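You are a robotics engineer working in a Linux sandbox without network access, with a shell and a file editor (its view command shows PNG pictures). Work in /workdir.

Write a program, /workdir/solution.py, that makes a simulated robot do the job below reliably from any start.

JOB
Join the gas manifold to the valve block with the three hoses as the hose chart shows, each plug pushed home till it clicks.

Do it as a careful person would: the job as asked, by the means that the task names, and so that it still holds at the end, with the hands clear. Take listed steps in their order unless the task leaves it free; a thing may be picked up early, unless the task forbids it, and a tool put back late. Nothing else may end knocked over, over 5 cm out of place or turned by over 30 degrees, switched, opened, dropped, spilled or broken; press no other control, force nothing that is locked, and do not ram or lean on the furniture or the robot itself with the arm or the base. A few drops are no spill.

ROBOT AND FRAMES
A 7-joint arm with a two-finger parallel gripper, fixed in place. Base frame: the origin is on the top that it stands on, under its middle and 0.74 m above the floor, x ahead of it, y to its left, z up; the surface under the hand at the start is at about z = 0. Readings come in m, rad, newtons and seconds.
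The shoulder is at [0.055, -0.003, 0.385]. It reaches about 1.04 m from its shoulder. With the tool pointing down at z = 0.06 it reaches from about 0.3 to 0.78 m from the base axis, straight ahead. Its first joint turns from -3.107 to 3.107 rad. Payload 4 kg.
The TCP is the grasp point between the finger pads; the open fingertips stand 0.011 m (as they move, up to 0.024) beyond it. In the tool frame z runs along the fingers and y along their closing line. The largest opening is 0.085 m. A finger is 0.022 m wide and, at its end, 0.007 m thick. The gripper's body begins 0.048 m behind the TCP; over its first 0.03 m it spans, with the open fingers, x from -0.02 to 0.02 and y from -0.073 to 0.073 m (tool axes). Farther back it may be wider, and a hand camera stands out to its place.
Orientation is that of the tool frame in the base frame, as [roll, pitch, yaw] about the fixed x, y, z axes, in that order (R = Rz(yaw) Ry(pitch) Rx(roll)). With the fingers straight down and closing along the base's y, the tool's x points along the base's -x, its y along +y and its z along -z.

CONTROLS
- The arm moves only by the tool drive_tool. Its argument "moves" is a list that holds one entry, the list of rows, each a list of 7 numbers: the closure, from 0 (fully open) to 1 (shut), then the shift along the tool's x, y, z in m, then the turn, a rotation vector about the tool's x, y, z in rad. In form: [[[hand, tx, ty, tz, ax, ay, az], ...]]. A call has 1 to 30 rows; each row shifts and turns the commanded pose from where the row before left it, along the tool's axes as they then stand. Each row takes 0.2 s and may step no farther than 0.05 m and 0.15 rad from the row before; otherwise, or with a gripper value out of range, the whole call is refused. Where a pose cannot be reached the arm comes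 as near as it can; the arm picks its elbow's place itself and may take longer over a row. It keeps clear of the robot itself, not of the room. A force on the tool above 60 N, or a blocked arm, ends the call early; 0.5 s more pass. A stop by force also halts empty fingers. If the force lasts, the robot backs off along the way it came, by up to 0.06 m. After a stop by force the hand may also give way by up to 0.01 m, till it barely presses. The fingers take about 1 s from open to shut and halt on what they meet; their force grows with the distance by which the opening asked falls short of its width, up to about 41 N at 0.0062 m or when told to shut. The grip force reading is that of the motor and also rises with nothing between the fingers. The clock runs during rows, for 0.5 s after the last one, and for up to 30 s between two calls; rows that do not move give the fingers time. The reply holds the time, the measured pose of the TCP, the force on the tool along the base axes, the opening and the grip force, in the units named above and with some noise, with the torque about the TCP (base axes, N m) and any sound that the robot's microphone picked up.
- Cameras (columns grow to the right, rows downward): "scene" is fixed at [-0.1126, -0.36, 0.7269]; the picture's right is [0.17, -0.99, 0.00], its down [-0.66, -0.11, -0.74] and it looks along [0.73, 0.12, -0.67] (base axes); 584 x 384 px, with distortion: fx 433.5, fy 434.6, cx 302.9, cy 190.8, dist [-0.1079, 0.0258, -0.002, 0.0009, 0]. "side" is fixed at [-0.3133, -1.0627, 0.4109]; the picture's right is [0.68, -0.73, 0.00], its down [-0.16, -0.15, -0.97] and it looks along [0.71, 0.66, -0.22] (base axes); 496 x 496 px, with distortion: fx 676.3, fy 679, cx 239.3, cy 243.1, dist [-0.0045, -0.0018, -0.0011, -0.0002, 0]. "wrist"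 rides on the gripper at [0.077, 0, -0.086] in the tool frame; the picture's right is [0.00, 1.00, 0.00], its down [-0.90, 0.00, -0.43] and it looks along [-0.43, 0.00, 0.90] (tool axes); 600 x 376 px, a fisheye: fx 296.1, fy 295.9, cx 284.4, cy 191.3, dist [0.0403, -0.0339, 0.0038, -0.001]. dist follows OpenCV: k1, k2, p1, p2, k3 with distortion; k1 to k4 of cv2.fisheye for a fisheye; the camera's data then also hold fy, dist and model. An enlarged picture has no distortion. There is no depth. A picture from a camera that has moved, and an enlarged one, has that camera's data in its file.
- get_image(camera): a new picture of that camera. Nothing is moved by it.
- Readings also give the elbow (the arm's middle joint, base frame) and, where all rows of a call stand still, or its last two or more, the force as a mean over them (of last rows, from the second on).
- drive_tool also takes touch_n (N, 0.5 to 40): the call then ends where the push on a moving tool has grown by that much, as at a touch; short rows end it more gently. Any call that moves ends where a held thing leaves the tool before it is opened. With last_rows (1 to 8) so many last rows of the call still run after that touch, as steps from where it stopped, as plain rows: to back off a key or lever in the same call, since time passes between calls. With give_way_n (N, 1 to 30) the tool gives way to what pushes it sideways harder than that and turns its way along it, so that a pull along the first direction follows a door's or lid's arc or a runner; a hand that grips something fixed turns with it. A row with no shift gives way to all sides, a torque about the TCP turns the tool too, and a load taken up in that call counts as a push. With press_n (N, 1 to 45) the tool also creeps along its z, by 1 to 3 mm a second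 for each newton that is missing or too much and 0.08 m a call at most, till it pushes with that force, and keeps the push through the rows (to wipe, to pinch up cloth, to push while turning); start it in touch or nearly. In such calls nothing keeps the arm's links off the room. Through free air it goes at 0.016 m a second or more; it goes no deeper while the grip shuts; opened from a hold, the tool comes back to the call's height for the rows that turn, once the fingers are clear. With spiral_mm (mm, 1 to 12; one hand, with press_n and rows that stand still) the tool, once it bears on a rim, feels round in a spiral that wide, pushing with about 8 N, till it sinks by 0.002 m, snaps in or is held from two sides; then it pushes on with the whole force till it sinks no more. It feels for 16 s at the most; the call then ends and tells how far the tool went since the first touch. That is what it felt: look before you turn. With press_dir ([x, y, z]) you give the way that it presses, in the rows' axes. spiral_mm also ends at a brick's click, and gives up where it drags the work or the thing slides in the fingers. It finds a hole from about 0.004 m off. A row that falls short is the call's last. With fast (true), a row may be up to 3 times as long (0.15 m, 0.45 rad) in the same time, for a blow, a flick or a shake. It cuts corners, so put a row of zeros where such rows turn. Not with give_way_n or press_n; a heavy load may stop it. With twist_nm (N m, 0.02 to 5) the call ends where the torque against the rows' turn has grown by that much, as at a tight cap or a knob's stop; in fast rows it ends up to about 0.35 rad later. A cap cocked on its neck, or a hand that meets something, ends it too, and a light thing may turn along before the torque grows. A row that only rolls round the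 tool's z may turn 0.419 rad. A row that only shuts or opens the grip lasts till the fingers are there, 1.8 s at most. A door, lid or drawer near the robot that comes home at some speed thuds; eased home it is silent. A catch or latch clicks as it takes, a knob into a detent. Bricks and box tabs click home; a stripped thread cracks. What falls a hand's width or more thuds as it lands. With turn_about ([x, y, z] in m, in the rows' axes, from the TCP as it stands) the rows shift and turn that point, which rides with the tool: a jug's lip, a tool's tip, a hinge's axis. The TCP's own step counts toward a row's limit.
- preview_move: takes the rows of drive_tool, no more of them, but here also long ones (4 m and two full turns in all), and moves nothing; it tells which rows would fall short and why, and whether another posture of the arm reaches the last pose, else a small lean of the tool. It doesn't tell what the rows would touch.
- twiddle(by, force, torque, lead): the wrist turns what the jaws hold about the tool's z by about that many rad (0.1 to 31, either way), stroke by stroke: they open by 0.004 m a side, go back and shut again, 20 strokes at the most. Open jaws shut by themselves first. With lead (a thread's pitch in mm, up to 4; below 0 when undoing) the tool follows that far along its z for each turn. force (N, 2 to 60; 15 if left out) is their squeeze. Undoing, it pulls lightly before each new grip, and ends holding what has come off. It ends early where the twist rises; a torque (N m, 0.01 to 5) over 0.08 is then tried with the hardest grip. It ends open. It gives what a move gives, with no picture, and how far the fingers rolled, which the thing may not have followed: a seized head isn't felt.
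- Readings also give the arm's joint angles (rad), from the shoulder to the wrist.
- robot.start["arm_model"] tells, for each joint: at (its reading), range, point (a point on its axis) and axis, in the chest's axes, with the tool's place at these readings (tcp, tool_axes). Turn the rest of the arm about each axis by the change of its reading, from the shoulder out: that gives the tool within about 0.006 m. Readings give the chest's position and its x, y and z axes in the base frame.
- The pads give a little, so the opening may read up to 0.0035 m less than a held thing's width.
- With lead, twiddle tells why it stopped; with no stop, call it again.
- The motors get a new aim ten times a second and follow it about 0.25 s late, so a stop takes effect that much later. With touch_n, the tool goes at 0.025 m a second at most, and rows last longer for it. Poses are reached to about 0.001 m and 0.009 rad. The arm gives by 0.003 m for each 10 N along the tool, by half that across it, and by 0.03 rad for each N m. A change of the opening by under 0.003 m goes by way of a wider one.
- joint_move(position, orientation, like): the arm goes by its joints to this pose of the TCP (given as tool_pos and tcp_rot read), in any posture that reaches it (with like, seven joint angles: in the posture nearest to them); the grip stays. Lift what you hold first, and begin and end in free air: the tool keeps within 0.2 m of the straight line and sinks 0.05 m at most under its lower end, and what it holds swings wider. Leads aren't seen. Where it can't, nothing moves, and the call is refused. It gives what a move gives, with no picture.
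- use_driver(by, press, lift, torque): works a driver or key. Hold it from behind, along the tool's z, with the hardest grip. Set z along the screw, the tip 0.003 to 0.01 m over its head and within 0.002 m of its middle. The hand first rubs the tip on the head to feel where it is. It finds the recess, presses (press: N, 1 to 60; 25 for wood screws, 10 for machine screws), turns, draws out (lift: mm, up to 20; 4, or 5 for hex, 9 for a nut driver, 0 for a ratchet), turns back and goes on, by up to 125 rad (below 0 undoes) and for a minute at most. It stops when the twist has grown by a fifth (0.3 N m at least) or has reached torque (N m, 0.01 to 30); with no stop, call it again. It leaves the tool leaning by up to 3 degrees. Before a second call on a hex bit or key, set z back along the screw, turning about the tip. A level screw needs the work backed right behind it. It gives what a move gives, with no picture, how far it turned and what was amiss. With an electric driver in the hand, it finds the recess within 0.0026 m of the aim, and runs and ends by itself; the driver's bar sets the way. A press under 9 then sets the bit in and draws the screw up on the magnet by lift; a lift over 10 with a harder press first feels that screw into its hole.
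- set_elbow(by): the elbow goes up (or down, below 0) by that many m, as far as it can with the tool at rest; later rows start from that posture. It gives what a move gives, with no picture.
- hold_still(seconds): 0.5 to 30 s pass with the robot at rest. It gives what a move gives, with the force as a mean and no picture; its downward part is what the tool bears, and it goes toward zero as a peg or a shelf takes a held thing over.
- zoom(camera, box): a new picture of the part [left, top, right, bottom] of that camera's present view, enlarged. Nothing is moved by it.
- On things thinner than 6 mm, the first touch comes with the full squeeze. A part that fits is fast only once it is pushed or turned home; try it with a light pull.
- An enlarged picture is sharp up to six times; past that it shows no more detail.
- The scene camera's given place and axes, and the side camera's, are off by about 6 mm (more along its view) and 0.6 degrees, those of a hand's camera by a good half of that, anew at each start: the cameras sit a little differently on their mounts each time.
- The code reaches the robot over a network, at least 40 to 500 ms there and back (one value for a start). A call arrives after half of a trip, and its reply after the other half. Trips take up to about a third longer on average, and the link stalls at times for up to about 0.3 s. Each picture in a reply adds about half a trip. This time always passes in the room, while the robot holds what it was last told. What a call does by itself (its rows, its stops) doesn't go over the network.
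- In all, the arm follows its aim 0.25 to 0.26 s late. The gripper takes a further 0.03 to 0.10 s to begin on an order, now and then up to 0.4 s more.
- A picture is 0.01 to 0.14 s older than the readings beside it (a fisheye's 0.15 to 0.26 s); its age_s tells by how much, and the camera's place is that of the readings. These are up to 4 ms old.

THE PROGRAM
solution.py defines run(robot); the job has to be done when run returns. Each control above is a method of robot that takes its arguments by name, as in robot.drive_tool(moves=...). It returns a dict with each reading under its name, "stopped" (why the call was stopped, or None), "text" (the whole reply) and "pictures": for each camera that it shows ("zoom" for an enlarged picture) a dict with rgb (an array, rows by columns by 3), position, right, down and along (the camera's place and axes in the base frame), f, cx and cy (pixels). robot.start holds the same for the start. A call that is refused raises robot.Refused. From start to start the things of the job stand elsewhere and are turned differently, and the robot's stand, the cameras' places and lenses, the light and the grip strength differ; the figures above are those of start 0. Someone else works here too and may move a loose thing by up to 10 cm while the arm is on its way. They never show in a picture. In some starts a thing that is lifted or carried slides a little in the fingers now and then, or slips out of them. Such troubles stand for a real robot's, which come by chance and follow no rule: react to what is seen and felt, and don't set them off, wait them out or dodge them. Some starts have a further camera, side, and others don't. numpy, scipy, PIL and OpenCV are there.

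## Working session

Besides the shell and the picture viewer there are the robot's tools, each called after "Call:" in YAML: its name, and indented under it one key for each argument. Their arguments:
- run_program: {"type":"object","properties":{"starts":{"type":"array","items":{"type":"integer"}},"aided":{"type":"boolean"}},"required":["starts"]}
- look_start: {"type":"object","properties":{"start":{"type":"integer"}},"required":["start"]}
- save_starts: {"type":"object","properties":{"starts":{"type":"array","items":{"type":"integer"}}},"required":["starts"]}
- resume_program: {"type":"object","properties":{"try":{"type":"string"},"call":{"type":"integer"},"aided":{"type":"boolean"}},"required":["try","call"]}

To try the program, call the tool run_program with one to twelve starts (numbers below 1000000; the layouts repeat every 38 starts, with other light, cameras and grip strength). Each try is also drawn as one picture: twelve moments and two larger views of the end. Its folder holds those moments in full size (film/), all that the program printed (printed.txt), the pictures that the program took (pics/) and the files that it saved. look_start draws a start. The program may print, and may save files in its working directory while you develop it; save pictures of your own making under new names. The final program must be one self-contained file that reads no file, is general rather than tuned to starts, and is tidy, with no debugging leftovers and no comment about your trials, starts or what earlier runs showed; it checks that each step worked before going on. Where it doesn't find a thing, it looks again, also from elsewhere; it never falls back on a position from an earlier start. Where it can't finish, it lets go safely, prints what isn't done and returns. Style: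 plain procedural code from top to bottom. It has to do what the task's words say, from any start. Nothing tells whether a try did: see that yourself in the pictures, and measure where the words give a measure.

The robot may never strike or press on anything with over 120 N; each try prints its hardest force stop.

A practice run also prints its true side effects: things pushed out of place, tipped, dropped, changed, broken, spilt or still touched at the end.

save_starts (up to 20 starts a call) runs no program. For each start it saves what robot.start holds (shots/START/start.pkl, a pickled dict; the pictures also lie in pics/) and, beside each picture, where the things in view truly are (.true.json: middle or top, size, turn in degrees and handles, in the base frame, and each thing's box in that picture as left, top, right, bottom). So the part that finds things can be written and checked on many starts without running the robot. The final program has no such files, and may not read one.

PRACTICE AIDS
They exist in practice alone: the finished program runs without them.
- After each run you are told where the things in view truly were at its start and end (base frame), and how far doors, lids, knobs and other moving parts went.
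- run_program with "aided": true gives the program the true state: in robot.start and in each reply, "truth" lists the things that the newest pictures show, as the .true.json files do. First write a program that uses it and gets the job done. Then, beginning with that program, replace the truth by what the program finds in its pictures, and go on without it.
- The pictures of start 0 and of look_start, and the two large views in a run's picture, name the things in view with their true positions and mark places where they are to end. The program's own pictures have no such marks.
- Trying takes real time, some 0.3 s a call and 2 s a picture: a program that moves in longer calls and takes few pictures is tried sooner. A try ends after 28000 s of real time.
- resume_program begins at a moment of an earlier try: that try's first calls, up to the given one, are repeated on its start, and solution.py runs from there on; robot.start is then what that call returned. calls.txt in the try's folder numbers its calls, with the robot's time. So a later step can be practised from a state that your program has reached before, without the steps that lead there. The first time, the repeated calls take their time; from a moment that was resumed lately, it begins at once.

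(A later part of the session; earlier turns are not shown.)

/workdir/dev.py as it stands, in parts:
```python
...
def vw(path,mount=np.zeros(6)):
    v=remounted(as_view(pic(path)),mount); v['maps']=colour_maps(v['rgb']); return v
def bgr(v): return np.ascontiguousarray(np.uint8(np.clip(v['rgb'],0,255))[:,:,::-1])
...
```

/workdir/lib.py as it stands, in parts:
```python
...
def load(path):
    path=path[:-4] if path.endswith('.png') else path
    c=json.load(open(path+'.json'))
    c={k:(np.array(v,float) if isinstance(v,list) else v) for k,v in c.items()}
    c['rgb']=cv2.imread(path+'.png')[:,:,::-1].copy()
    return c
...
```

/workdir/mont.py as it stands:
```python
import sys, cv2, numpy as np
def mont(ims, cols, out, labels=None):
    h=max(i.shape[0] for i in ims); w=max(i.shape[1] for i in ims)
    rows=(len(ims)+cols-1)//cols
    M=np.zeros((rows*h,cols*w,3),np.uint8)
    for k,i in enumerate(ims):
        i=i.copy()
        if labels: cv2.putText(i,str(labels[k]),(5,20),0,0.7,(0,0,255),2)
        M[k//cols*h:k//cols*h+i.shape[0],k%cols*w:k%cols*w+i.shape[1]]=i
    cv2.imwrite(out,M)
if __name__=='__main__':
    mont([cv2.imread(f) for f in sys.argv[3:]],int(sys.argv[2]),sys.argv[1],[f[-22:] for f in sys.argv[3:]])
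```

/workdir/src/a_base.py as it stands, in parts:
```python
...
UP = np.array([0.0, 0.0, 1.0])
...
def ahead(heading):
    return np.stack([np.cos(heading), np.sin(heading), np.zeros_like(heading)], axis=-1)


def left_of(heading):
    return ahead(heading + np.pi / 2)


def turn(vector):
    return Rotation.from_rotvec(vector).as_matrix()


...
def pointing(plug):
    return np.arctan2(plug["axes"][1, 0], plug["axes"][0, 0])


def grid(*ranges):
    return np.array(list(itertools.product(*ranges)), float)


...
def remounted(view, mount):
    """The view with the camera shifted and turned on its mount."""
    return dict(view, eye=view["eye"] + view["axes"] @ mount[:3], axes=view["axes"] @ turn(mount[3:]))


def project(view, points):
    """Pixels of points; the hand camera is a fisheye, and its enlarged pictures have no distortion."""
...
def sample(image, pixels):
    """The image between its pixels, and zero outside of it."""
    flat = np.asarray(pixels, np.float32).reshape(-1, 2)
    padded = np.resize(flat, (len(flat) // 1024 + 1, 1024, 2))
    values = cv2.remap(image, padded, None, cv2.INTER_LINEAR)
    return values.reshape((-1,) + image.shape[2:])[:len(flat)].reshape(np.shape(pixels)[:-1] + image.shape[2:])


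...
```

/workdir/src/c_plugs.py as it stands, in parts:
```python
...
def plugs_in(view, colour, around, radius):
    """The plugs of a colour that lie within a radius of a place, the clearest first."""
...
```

```bash
cd /workdir && for d in runs/010_start* runs/011_start{2,4,10,18,24,29,31,33}; do [ -d $d ] || continue; echo "== $d"; grep -m1 'survey 1 ' $d/log.txt | cut -d' ' -f6- | sed 's/ l[01]\.[0-9]*//g'; grep ' take \| shift \|failed\|not taken' $d/log.txt | awk '{ if($2=="take") printf "%s>%s%s%s,%s ", $3,$5,$11,$12,$13; else if($2=="shift") printf "SHIFT:%s%s,%s%s ", $5,$6,$7,$8; else printf "[%s] ", $0 } END {print ""}' | sed 's/uv//g'; done
```

```text
== runs/010_start0
yel(0.07 0.11) c1.7 yel(-0.02 0.07) c0.5 bla(-0.23 0.09) c1.8 bla(-0.13 0.09) c1.7 blu(0.29 0.06) c3.7 blu(0.19 0.06) c2.2
yellow>AIR(-0.0210.072),h-23 yellow>SHIELD(0.0790.103),h-29 black>PREFLOW(-0.1300.093),h-2 black>NITROGEN(-0.2110.091),h50 blue>OXYGEN(0.1960.058),h-3 SHIFT:blue(0.147,0.107)h-59 SHIFT:blue(0.045,0.072)h-11 blue>PLASMA(0.1170.091),h-42 
== runs/010_start13
yel(0.03 0.06) c1.8 yel(-0.06 0.04) c0.4 bla(-0.25 0.13) c0.7 bla(-0.16 0.10) c2.0 blu(0.14 0.09) c2.2 blu(0.23 0.14) c2.1
yellow>AIR(-0.0630.037),h-18 yellow>SHIELD(0.0330.062),h-7 black>PREFLOW(-0.1500.119),h21 black>NITROGEN(-0.2250.136),h63 blue>OXYGEN(0.1370.090),h-28 SHIFT:blue(0.077,0.081)h-19 blue>PLASMA(0.0350.056),h-34 
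== runs/010_start24
yel(0.10 0.06) c1.9 yel(0.01 0.09) c3.6 bla(-0.10 0.04) c0.4 bla(-0.01 -0.01) c4.9 blu(0.11 0.18) c4.9 blu(0.01 0.20) c3.8
black>NITROGEN(-0.0970.041),h27 yellow>SHIELD(0.1000.061),h15 blue>PLASMA(0.1260.152),h5 yellow>AIR(-0.0120.090),h21 SHIFT:blue(-0.066,0.186)h53 SHIFT:blue(0.030,0.130)h33 blue>OXYGEN(0.0500.055),h6 
== runs/010_start26
yel(0.05 0.07) c1.7 yel(-0.04 0.04) c0.4 bla(-0.14 0.07) c1.9 bla(-0.20 0.13) c1.8 blu(0.18 0.11) c2.2 blu(0.28 0.12) c3.7
yellow>AIR(-0.0410.036),h-22 black>NITROGEN(-0.2030.134),h31 yellow>SHIELD(0.0600.065),h-12 blue>OXYGEN(0.1770.115),h-3 blue>PLASMA(0.1750.145),h-59 SHIFT:black(-0.146,0.047)h45 black>PREFLOW(-0.2190.085),h65 
== runs/011_start2
yel(-0.15 0.17) c1.9 yel(-0.05 0.19) c0.9 bla(-0.14 0.09) c3.1 bla(-0.22 0.03) c2.9 blu(0.22 0.18) c4.9 blu(0.13 0.22) c6.6
yellow>SHIELD(-0.0500.192),h-11 yellow>AIR(-0.1030.161),h68 black>PREFLOW(-0.1400.086),h-37 black>NITROGEN(-0.1990.032),h37 SHIFT:blue(0.132,0.221)h28 blue>OXYGEN(0.1070.114),h-18 blue>PLASMA(0.1650.164),h-58 
== runs/011_start4
yel(-0.16 0.07) c1.7 yel(-0.06 0.03) c2.2 bla(-0.11 0.12) c2.0 bla(-0.21 0.09) c2.0 blu(0.02 0.12) c2.7 blu(0.11 0.10) c0.6
blue>PLASMA(0.1150.099),h12 black>PREFLOW(-0.1110.115),h-13 black>NITROGEN(-0.2070.082),h40 yellow>SHIELD(-0.0570.039),h28 blue>OXYGEN(-0.0110.094),h27 SHIFT:yellow(0.016,0.213)h110 SHIFT:yellow(0.021,0.214)h113 [402 hose not taken [-9.57808545e-05  2.31955334e-04  1.00000000e-04] 0.0026] SHIFT:yellow(-0.110,0.036)h25 SHIFT:yellow(-0.100,0.035)h21 yellow>AIR(-0.0590.030),h2 
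== runs/011_start10
yel(0.08 0.08) c0.7 yel(-0.01 0.10) c1.7 bla(-0.17 0.12) c1.7 bla(-0.25 0.07) c1.3 blu(0.11 0.16) c2.6 blu(0.21 0.14) c5.5
yellow>SHIELD(0.0840.077),h12 black>PREFLOW(-0.1660.119),h-28 black>NITROGEN(-0.2040.083),h47 blue>OXYGEN(0.1070.155),h6 yellow>AIR(-0.0360.038),h23 blue>PLASMA(0.1000.087),h-38 
== runs/011_start18
yel(0.03 0.11) c1.6 yel(0.12 0.06) c1.1 bla(-0.32 -0.05) c0.7 bla(-0.23 -0.00) c2.1 blu(0.13 0.16) c1.0 blu(0.21 0.15) c6.1
black>NITROGEN(-0.321-0.045),h-27 yellow>SHIELD(0.1180.063),h37 yellow>AIR(0.0310.114),h32 blue>PLASMA(0.2080.147),h8 blue>OXYGEN(0.0090.107),h27 SHIFT:black(-0.158,0.054)h56 black>PREFLOW(-0.2330.138),h93 
== runs/011_start24
yel(0.00 0.08) c3.6 yel(0.10 0.06) c2.0 bla(-0.10 0.04) c2.2 bla(-0.01 -0.01) c5.0 blu(0.01 0.20) c3.8 blu(0.11 0.18) c4.9
yellow>SHIELD(0.1000.060),h15 blue>PLASMA(0.1210.173),h15 yellow>AIR(-0.0050.087),h14 SHIFT:blue(-0.011,0.201)h52 blue>OXYGEN(-0.0850.297),h97 SHIFT:black(-0.120,0.028)h11 black>NITROGEN(-0.2160.149),h32 SHIFT:black(-0.013,-0.017)h13 SHIFT:black(-0.008,0.178)h-20 black>PREFLOW(-0.2340.222),h95 
== runs/011_start29
yel(0.05 0.12) c1.8 yel(-0.04 0.17) c0.6 bla(-0.29 -0.00) c0.6 bla(-0.20 0.04) c3.2 blu(0.16 0.06) c2.2 blu(0.25 0.09) c3.9
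yellow>AIR(-0.0370.168),h33 black>NITROGEN(-0.288-0.005),h-25 yellow>SHIELD(0.0820.058),h-3 black>PREFLOW(-0.1780.061),h55 blue>OXYGEN(0.1660.042),h-40 [280 failed: hold True gap 0.0203 stopped stopped in row 2: the force on the tool changed by as much as was asked; the commanded pose now lies on the row's line, as far along as the tool got] blue>OXYGEN(0.1470.033),h-33 blue>PLASMA(0.1250.114),h-58 
== runs/011_start31
yel(-0.02 0.04) c3.1 yel(-0.12 0.04) c0.7 bla(-0.11 0.11) c3.7 bla(-0.21 0.12) c3.0 blu(0.19 0.04) c2.2 blu(0.29 0.05) c3.7
yellow>AIR(-0.1230.043),h-6 black>PREFLOW(-0.1100.095),h7 black>NITROGEN(-0.2010.123),h57 blue>OXYGEN(0.1900.041),h-7 blue>PLASMA(0.1410.113),h-48 SHIFT:yellow(-0.023,0.014)h-5 yellow>SHIELD(-0.1760.179),h86 
== runs/011_start33
yel(-0.04 0.11) c1.7 yel(0.06 0.12) c3.0 bla(-0.22 0.10) c1.8 bla(-0.13 0.14) c2.0 blu(0.12 0.19) c0.7 blu(0.03 0.23) c5.1
blue>PLASMA(0.1160.185),h26 yellow>AIR(-0.0430.109),h-5 yellow>SHIELD(0.0810.105),h-17 black>NITROGEN(-0.2260.101),h-23 black>PREFLOW(-0.0390.056),h-4 [241 failed: hold False gap 0.0324 stopped stopped in row 2: the force on the tool changed by as much as was asked; the commanded pose now lies on the row's line, as far along as the tool got] black>PREFLOW(-0.0390.056),h-4 [268 failed: hold False gap 0.0325 stopped stopped in row 2: the force on the tool changed by as much as was asked; the commanded pose now lies on the row's line, as far along as the tool got] SHIFT:blue(0.003,0.174)h58 blue>OXYGEN(0.0310.131),h51 SHIFT:black(-0.039,0.056)h-4 black>PREFLOW(0.0230.052),h-6 
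```

```bash
cd /workdir && for d in runs/010_start* runs/011_start{2,4,10,18,24,29,31,33}; do [ -d $d ] || continue; echo -n "$d: "; grep ' port ' $d/log.txt | awk '{printf "%s(%s) ", $6,$12} END {print ""}'; done; cd runs/011_start1; ls pics | tail -3; python3 - <<'E'
import glob,re
fs=sorted(glob.glob('pics/*zoom.png'))
print([f[5:8] for f in fs][40:75])
E
grep zoom calls.txt | awk '$2>395 && $2<416'
```

```text
runs/010_start0: 0.3(0.62) 0.5(0.66) 0.4(0.57) 1.6(0.62) 0.3(0.65) 0.7(0.62) 
runs/010_start13: 0.4(0.62) 0.4(0.64) 0.5(0.57) 0.3(0.58) 0.3(0.62) 0.3(0.56) 
runs/010_start24: 0.5(0.62) 0.1(0.64) -0.0(0.57) -1.7(0.17) 0.4(0.63) 0.2(0.59) 0.8(0.62) 0.2(0.65) 0.1(0.56) -1.5(0.17) 0.1(0.63) 0.5(0.60) 0.6(0.62) 0.2(0.65) -0.3(0.56) -2.0(0.18) 0.2(0.63) 0.1(0.60) 
runs/010_start26: -0.3(0.63) -0.2(0.65) -0.3(0.57) 0.1(0.63) 0.3(0.65) -0.0(0.63) 
runs/011_start2: 0.3(0.63) -0.4(0.67) -0.1(0.58) 0.6(0.61) 1.1(0.64) 0.2(0.62) 
runs/011_start4: 0.5(0.61) 2.2(0.61) 0.5(0.56) 0.5(0.59) 0.6(0.58) 1.7(0.61) 
runs/011_start10: 0.0(0.61) -0.1(0.65) -0.2(0.55) 0.1(0.58) 0.2(0.63) 0.1(0.55) 
runs/011_start18: -0.1(0.60) -0.2(0.63) 0.7(0.59) 0.2(0.59) 0.1(0.62) -0.1(0.59) 
runs/011_start24: 0.4(0.62) 1.9(0.63) -0.4(0.56) 0.1(0.64) 0.1(0.64) -0.4(0.59) 
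runs/011_start29: 0.1(0.60) -0.3(0.63) -0.1(0.56) -0.1(0.58) -0.1(0.63) 2.3(0.58) 
runs/011_start31: 0.1(0.62) 0.0(0.64) 0.7(0.58) -0.1(0.59) 0.1(0.63) -0.2(0.60) 
runs/011_start33: 1.3(0.61) 0.2(0.63) 0.6(0.57) -0.4(0.60) 0.6(0.62) -0.1(0.60) 
773_zoom.png
776_zoom.json
776_zoom.png
['247', '250', '253', '273', '276', '279', '282', '285', '306', '309', '312', '315', '326', '337', '340', '356', '359', '374', '377', '380', '383', '400', '404', '407', '410', '413', '416', '419', '422', '425', '438', '441', '454', '457', '461']
236 399.2 s zoom
239 402.4 s zoom
242 407.0 s zoom
245 411.1 s zoom
248 414.4 s zoom
```

```bash
cd /workdir/runs/011_start1; ls pics/*zoom.png | sed -n '1,200p' | tr '\n' ' ' | sed 's/pics\///g; s/_zoom.png//g' | cut -c1-330; echo; python3 ../../mont.py ../../v/a.png 3 d022.jpg d024.jpg d026.jpg pics/247_zoom.png d027.jpg d028.jpg
```

```text
006 010 013 017 020 024 027 031 034 038 042 052 066 069 073 076 080 085 098 107 111 114 118 129 140 144 147 151 163 172 175 178 183 193 205 208 211 229 232 236 247 250 253 273 276 279 282 285 306 309 312 315 326 337 340 356 359 374 377 380 383 400 404 407 410 413 416 419 422 425 438 441 454 457 461 464 480 483 486 489 492 495 49
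```

View /workdir/v/a.png

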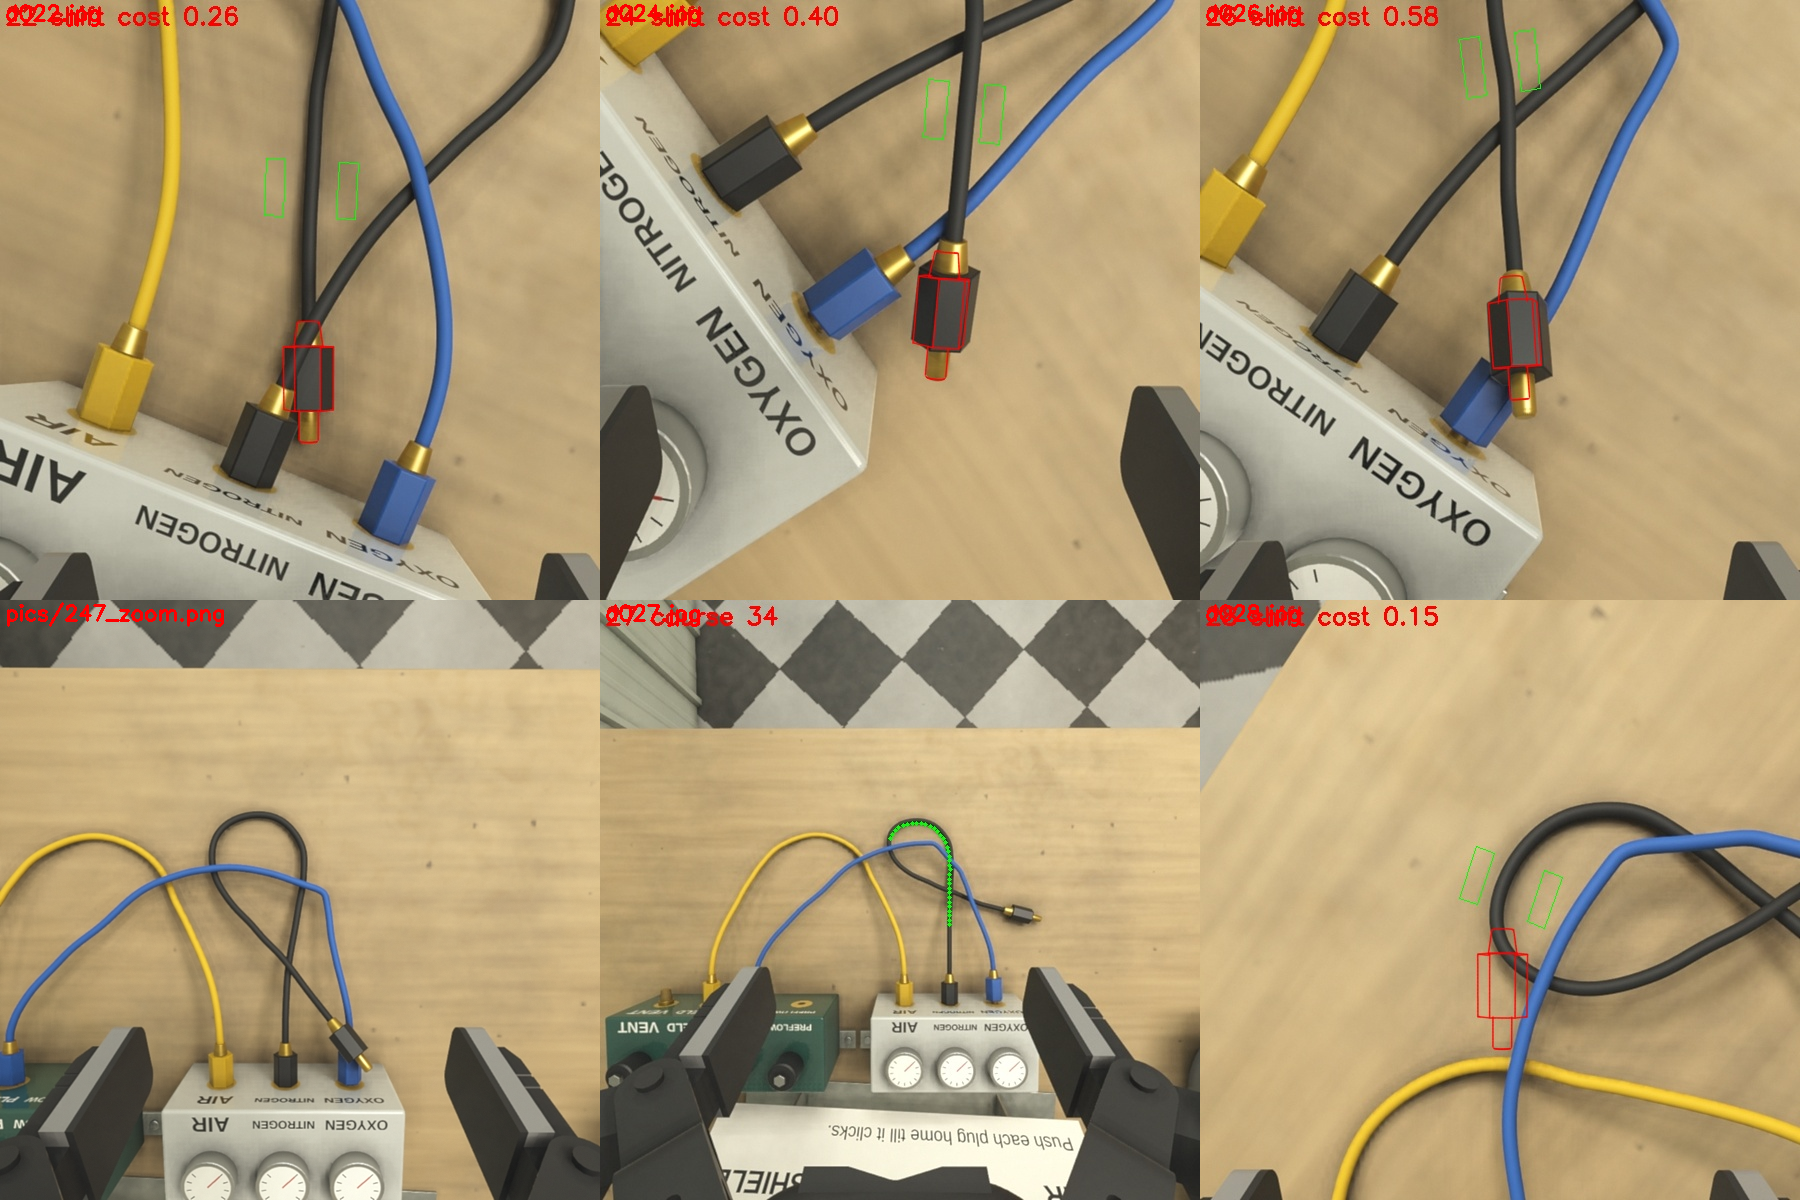

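```bash
cd /workdir; cat > t12.py <<'E'
from dev import *
log,bench,a=pickle.load(open('runs/011_start1/data.pkl','rb'))
ims=[]
for n in (276,279):
    v=vw(f'runs/011_start1/pics/{n}_zoom.png',a['mount'])
    c=bench['middle']+0.22*left_of(bench['heading'])-0.11*ahead(bench['heading'])
    ps=plugs_in(v,'black',c,0.05); print([(p['centre'].round(3),p['likeness']) for p in ps])
    px=project(v,c+0.009*UP).astype(int); print(v['rgb'][px[1]-20:px[1]+21:5,px[0]].astype(int).tolist())
    ims+=[bgr(v),np.uint8(255*np.dstack([v['maps']['black'],v['maps']['brass'],v['maps']['brass']]))]
mont(ims,4,'v/a.png')
E
python3 t12.py
```

```text
[]Traceback (most recent call last):
  File "/workdir/t12.py", line 8, in <module>
    px=project(v,c+0.009*UP).astype(int); print(v['rgb'][px[1]-20:px[1]+21:5,px[0]].astype(int).tolist())
                                                ~~~~~~~~^^^^^^^^^^^^^^^^^^^^^^^^^^^
IndexError: index 687 is out of bounds for axis 1 with size 600
```

View /workdir/v/a.png

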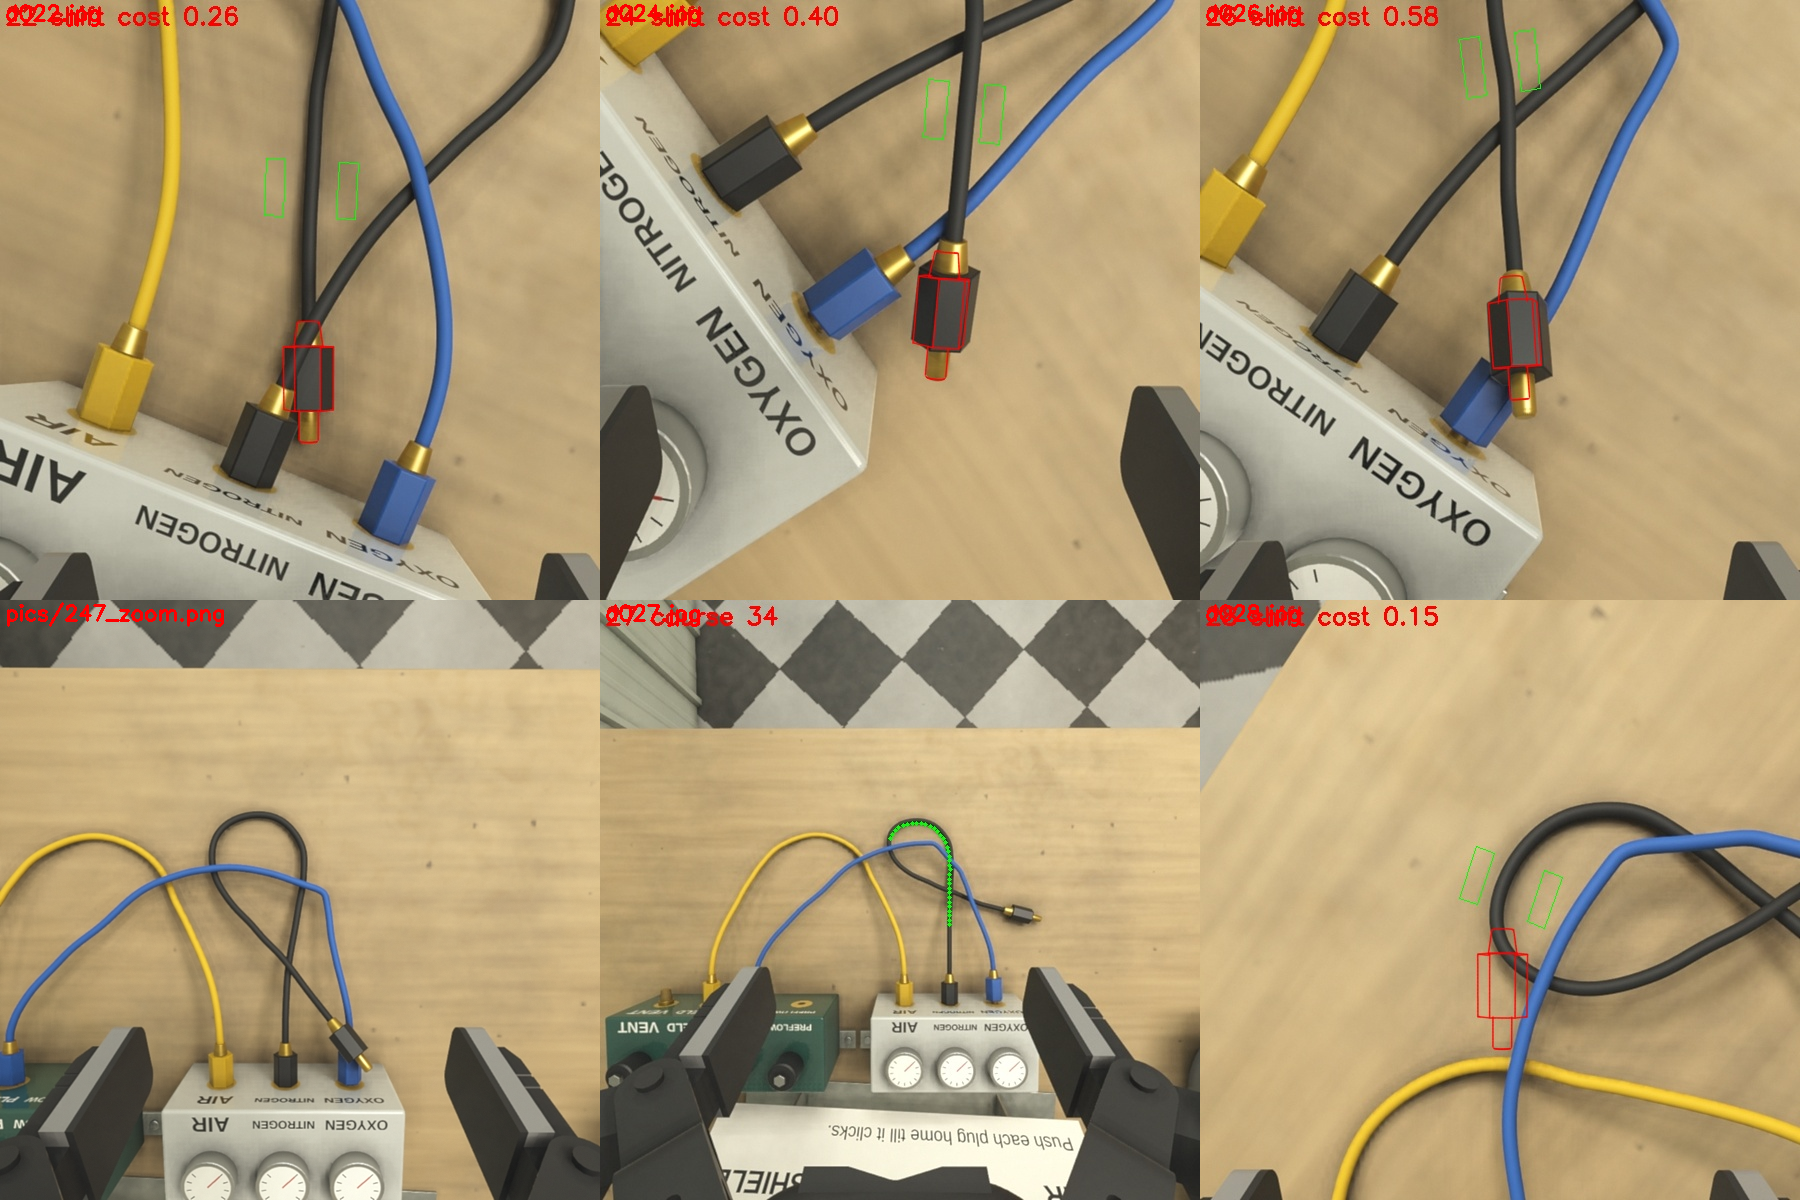

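```bash
cd /workdir; sed -i 's/(276,279)/(273,279)/; s/    px=project.*//' t12.py; python3 t12.py
```

```text
[(array([ 0.341, -0.238,  0.009]), np.float32(0.5470978))]
[]
```

View /workdir/v/a.png

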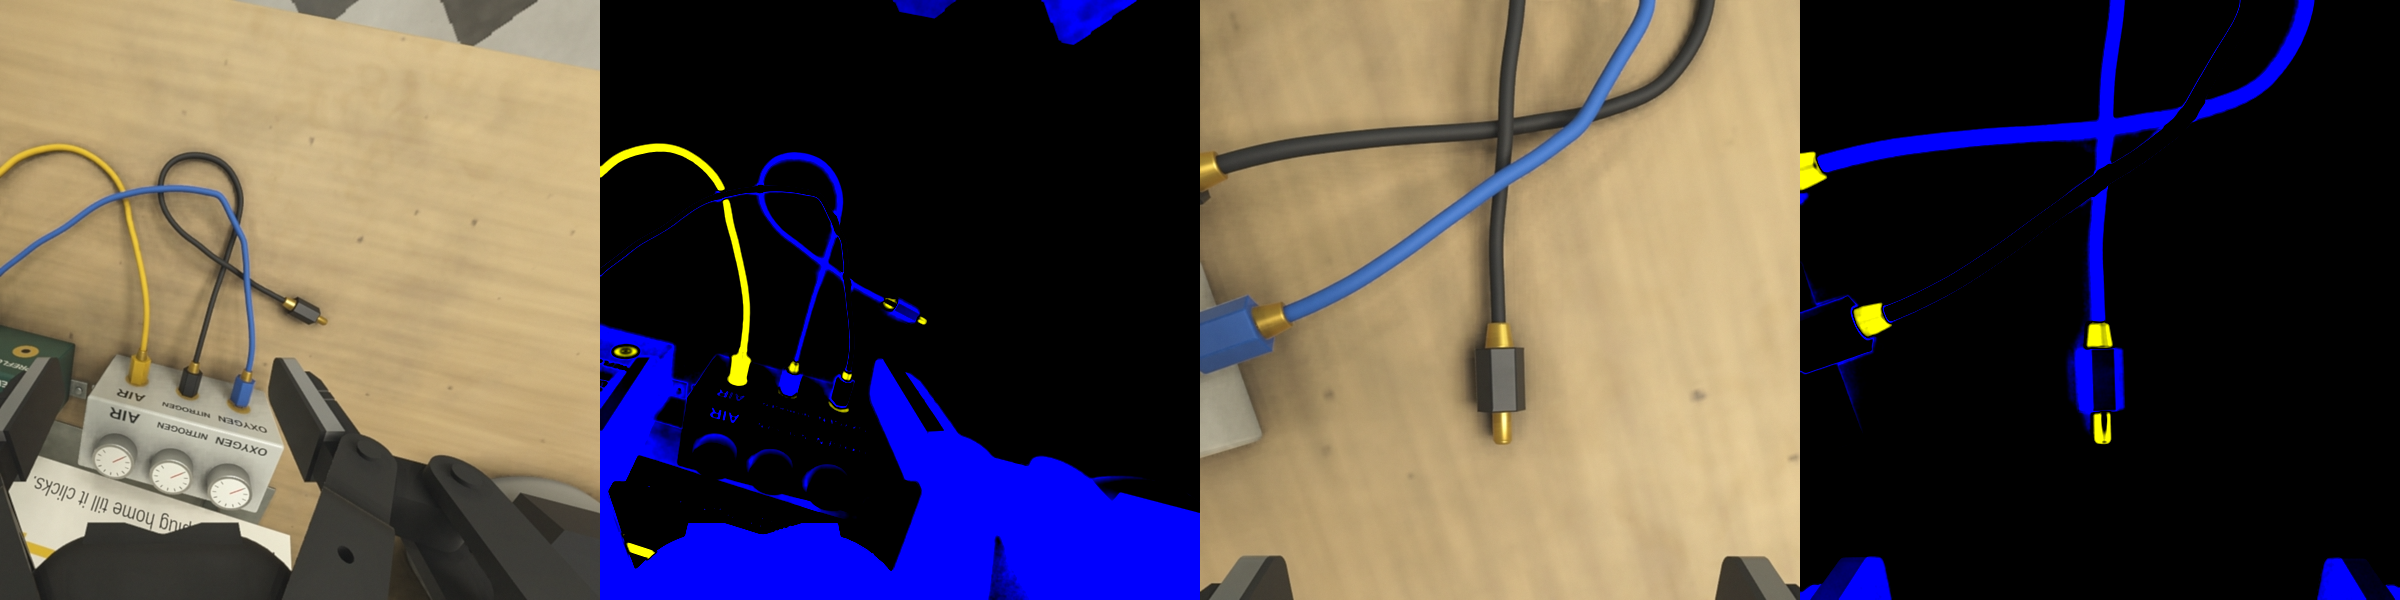

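```bash
cd /workdir; cat > t13.py <<'E'
from dev import *
def rel(rgb):
    red, green, blue = np.log(cv2.GaussianBlur(rgb, (0, 0), 0.7) + 8).transpose(2, 0, 1)
    light, cold, verdant = (red + green) / 2, blue - (red + green) / 2, green - red
    wood = (cold > -0.6) & (cold < -0.17) & (verdant > -0.3) & (verdant < 0) & (light > 4.3)
    usual = [np.median(part[wood]) for part in (light, cold, verdant)] if wood.mean() > 0.04 else [5.0, -0.34, -0.13]
    return np.dstack([light - usual[0], cold - usual[1], verdant - usual[2]]).astype(np.float32),usual,wood
v=vw('runs/011_start1/pics/279_zoom.png'); R,u,w=rel(v['rgb']); print(np.round(u,2),R[380,300].round(2),v['rgb'][380,300],'shadow',R[380,272].round(2),'manifold',R[430,20].round(2))
for d in sorted(glob.glob('runs/01[01]_start*')):
    if not os.path.exists(d+'/data.pkl'): continue
    log,bench,a=pickle.load(open(d+'/data.pkl','rb'))
    eyes={f:np.array(json.load(open(f[:-4]+'.json'))['position']) for f in sorted(glob.glob(d+'/pics/*zoom.png'))}
    out=[]; ws=[]
    for e in log:
        if e[1]=='close' and e[3]['colour']=='black':
            f=min(eyes,key=lambda f:np.linalg.norm(remounted(dict(eye=eyes[f],axes=e[2]['axes']),a['mount']*[1,1,1,0,0,0])['eye']-e[2]['eye']))
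            v=vw(f,a['mount']); R,u,w=rel(v['rgb'])
            pts=e[3]['centre']+grid((-0.006,0,0.006),(-0.006,-0.003,0,0.003,0.006),(0.008,))@turn(pointing(e[3])*UP).T
            q=sample(R,project(v,pts)); k=q[:,0].argmax(); out.append(q[k].round(2).tolist()); ws.append(np.percentile(R[w][:,1],[1,99,99.9]))
    if out: print(d[5:],['%.2f/%.2f'%(o[0],o[1]) for o in out[:6]],np.mean(ws,0).round(2),np.round(u,2))
E
python3 t13.py
```

```text
[ 5.22 -0.37 -0.14] [-0.45  0.3   0.12] [112. 109. 102.] shadow [-0.94  0.06 -0.  ] manifold [-0.06  0.22  0.1 ]
010_start0 ['-0.62/0.27', '-0.74/0.28'] [-0.05  0.05  0.08] [ 5.13 -0.26 -0.08]
010_start13 ['-0.60/0.30', '-0.61/0.31'] [-0.05  0.04  0.11] [ 5.06 -0.36 -0.18]
010_start24 ['-0.62/0.28'] [-0.14  0.05  0.09] [ 5.26 -0.27 -0.1 ]
010_start26 ['-0.61/0.28', '-0.60/0.28', '-0.62/0.04'] [-0.06  0.07  0.09] [ 5.27 -0.27 -0.12]
011_start1 ['-0.64/0.29', '-0.32/-0.35', '-0.82/0.30', '-0.59/0.31', '-0.58/0.30', '-0.55/0.28'] [-0.06  0.15  0.18] [ 5.21 -0.36 -0.13]
011_start10 ['-0.61/0.27', '-0.61/0.28'] [-0.05  0.04  0.06] [ 5.05 -0.24 -0.09]
011_start18 ['-0.79/0.32', '-0.75/0.29'] [-0.04  0.18  0.2 ] [ 5.06 -0.36 -0.18]
011_start2 ['-0.64/0.27', '-0.68/0.27'] [-0.05  0.11  0.16] [ 5.18 -0.34 -0.16]
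011_start24 ['-0.66/0.28', '-0.69/0.29', '-0.63/0.28', '-0.98/0.30', '-0.57/0.29', '-0.75/0.30'] [-0.14  0.07  0.1 ] [ 5.01 -0.29 -0.11]
011_start29 ['-0.59/0.29', '-0.60/0.28'] [-0.05  0.17  0.17] [ 4.94 -0.35 -0.14]
011_start31 ['-0.61/0.27', '-0.60/0.29'] [-0.08  0.04  0.06] [ 5.   -0.25 -0.09]
011_start33 ['-0.58/0.28', '-0.63/0.28', '-0.63/0.28', '-0.62/0.28', '-0.58/0.28'] [-0.06  0.18  0.24] [ 5.06 -0.41 -0.22]
011_start4 ['-0.53/0.29', '-0.58/0.30'] [-0.1   0.05  0.09] [ 5.06 -0.27 -0.1 ]
011_start7 ['-0.58/0.28', '-0.78/0.28', '-0.76/0.26', '-0.78/0.27', '-0.73/0.26', '-0.73/0.26'] [-0.06  0.14  0.17] [ 5.17 -0.37 -0.17]
```

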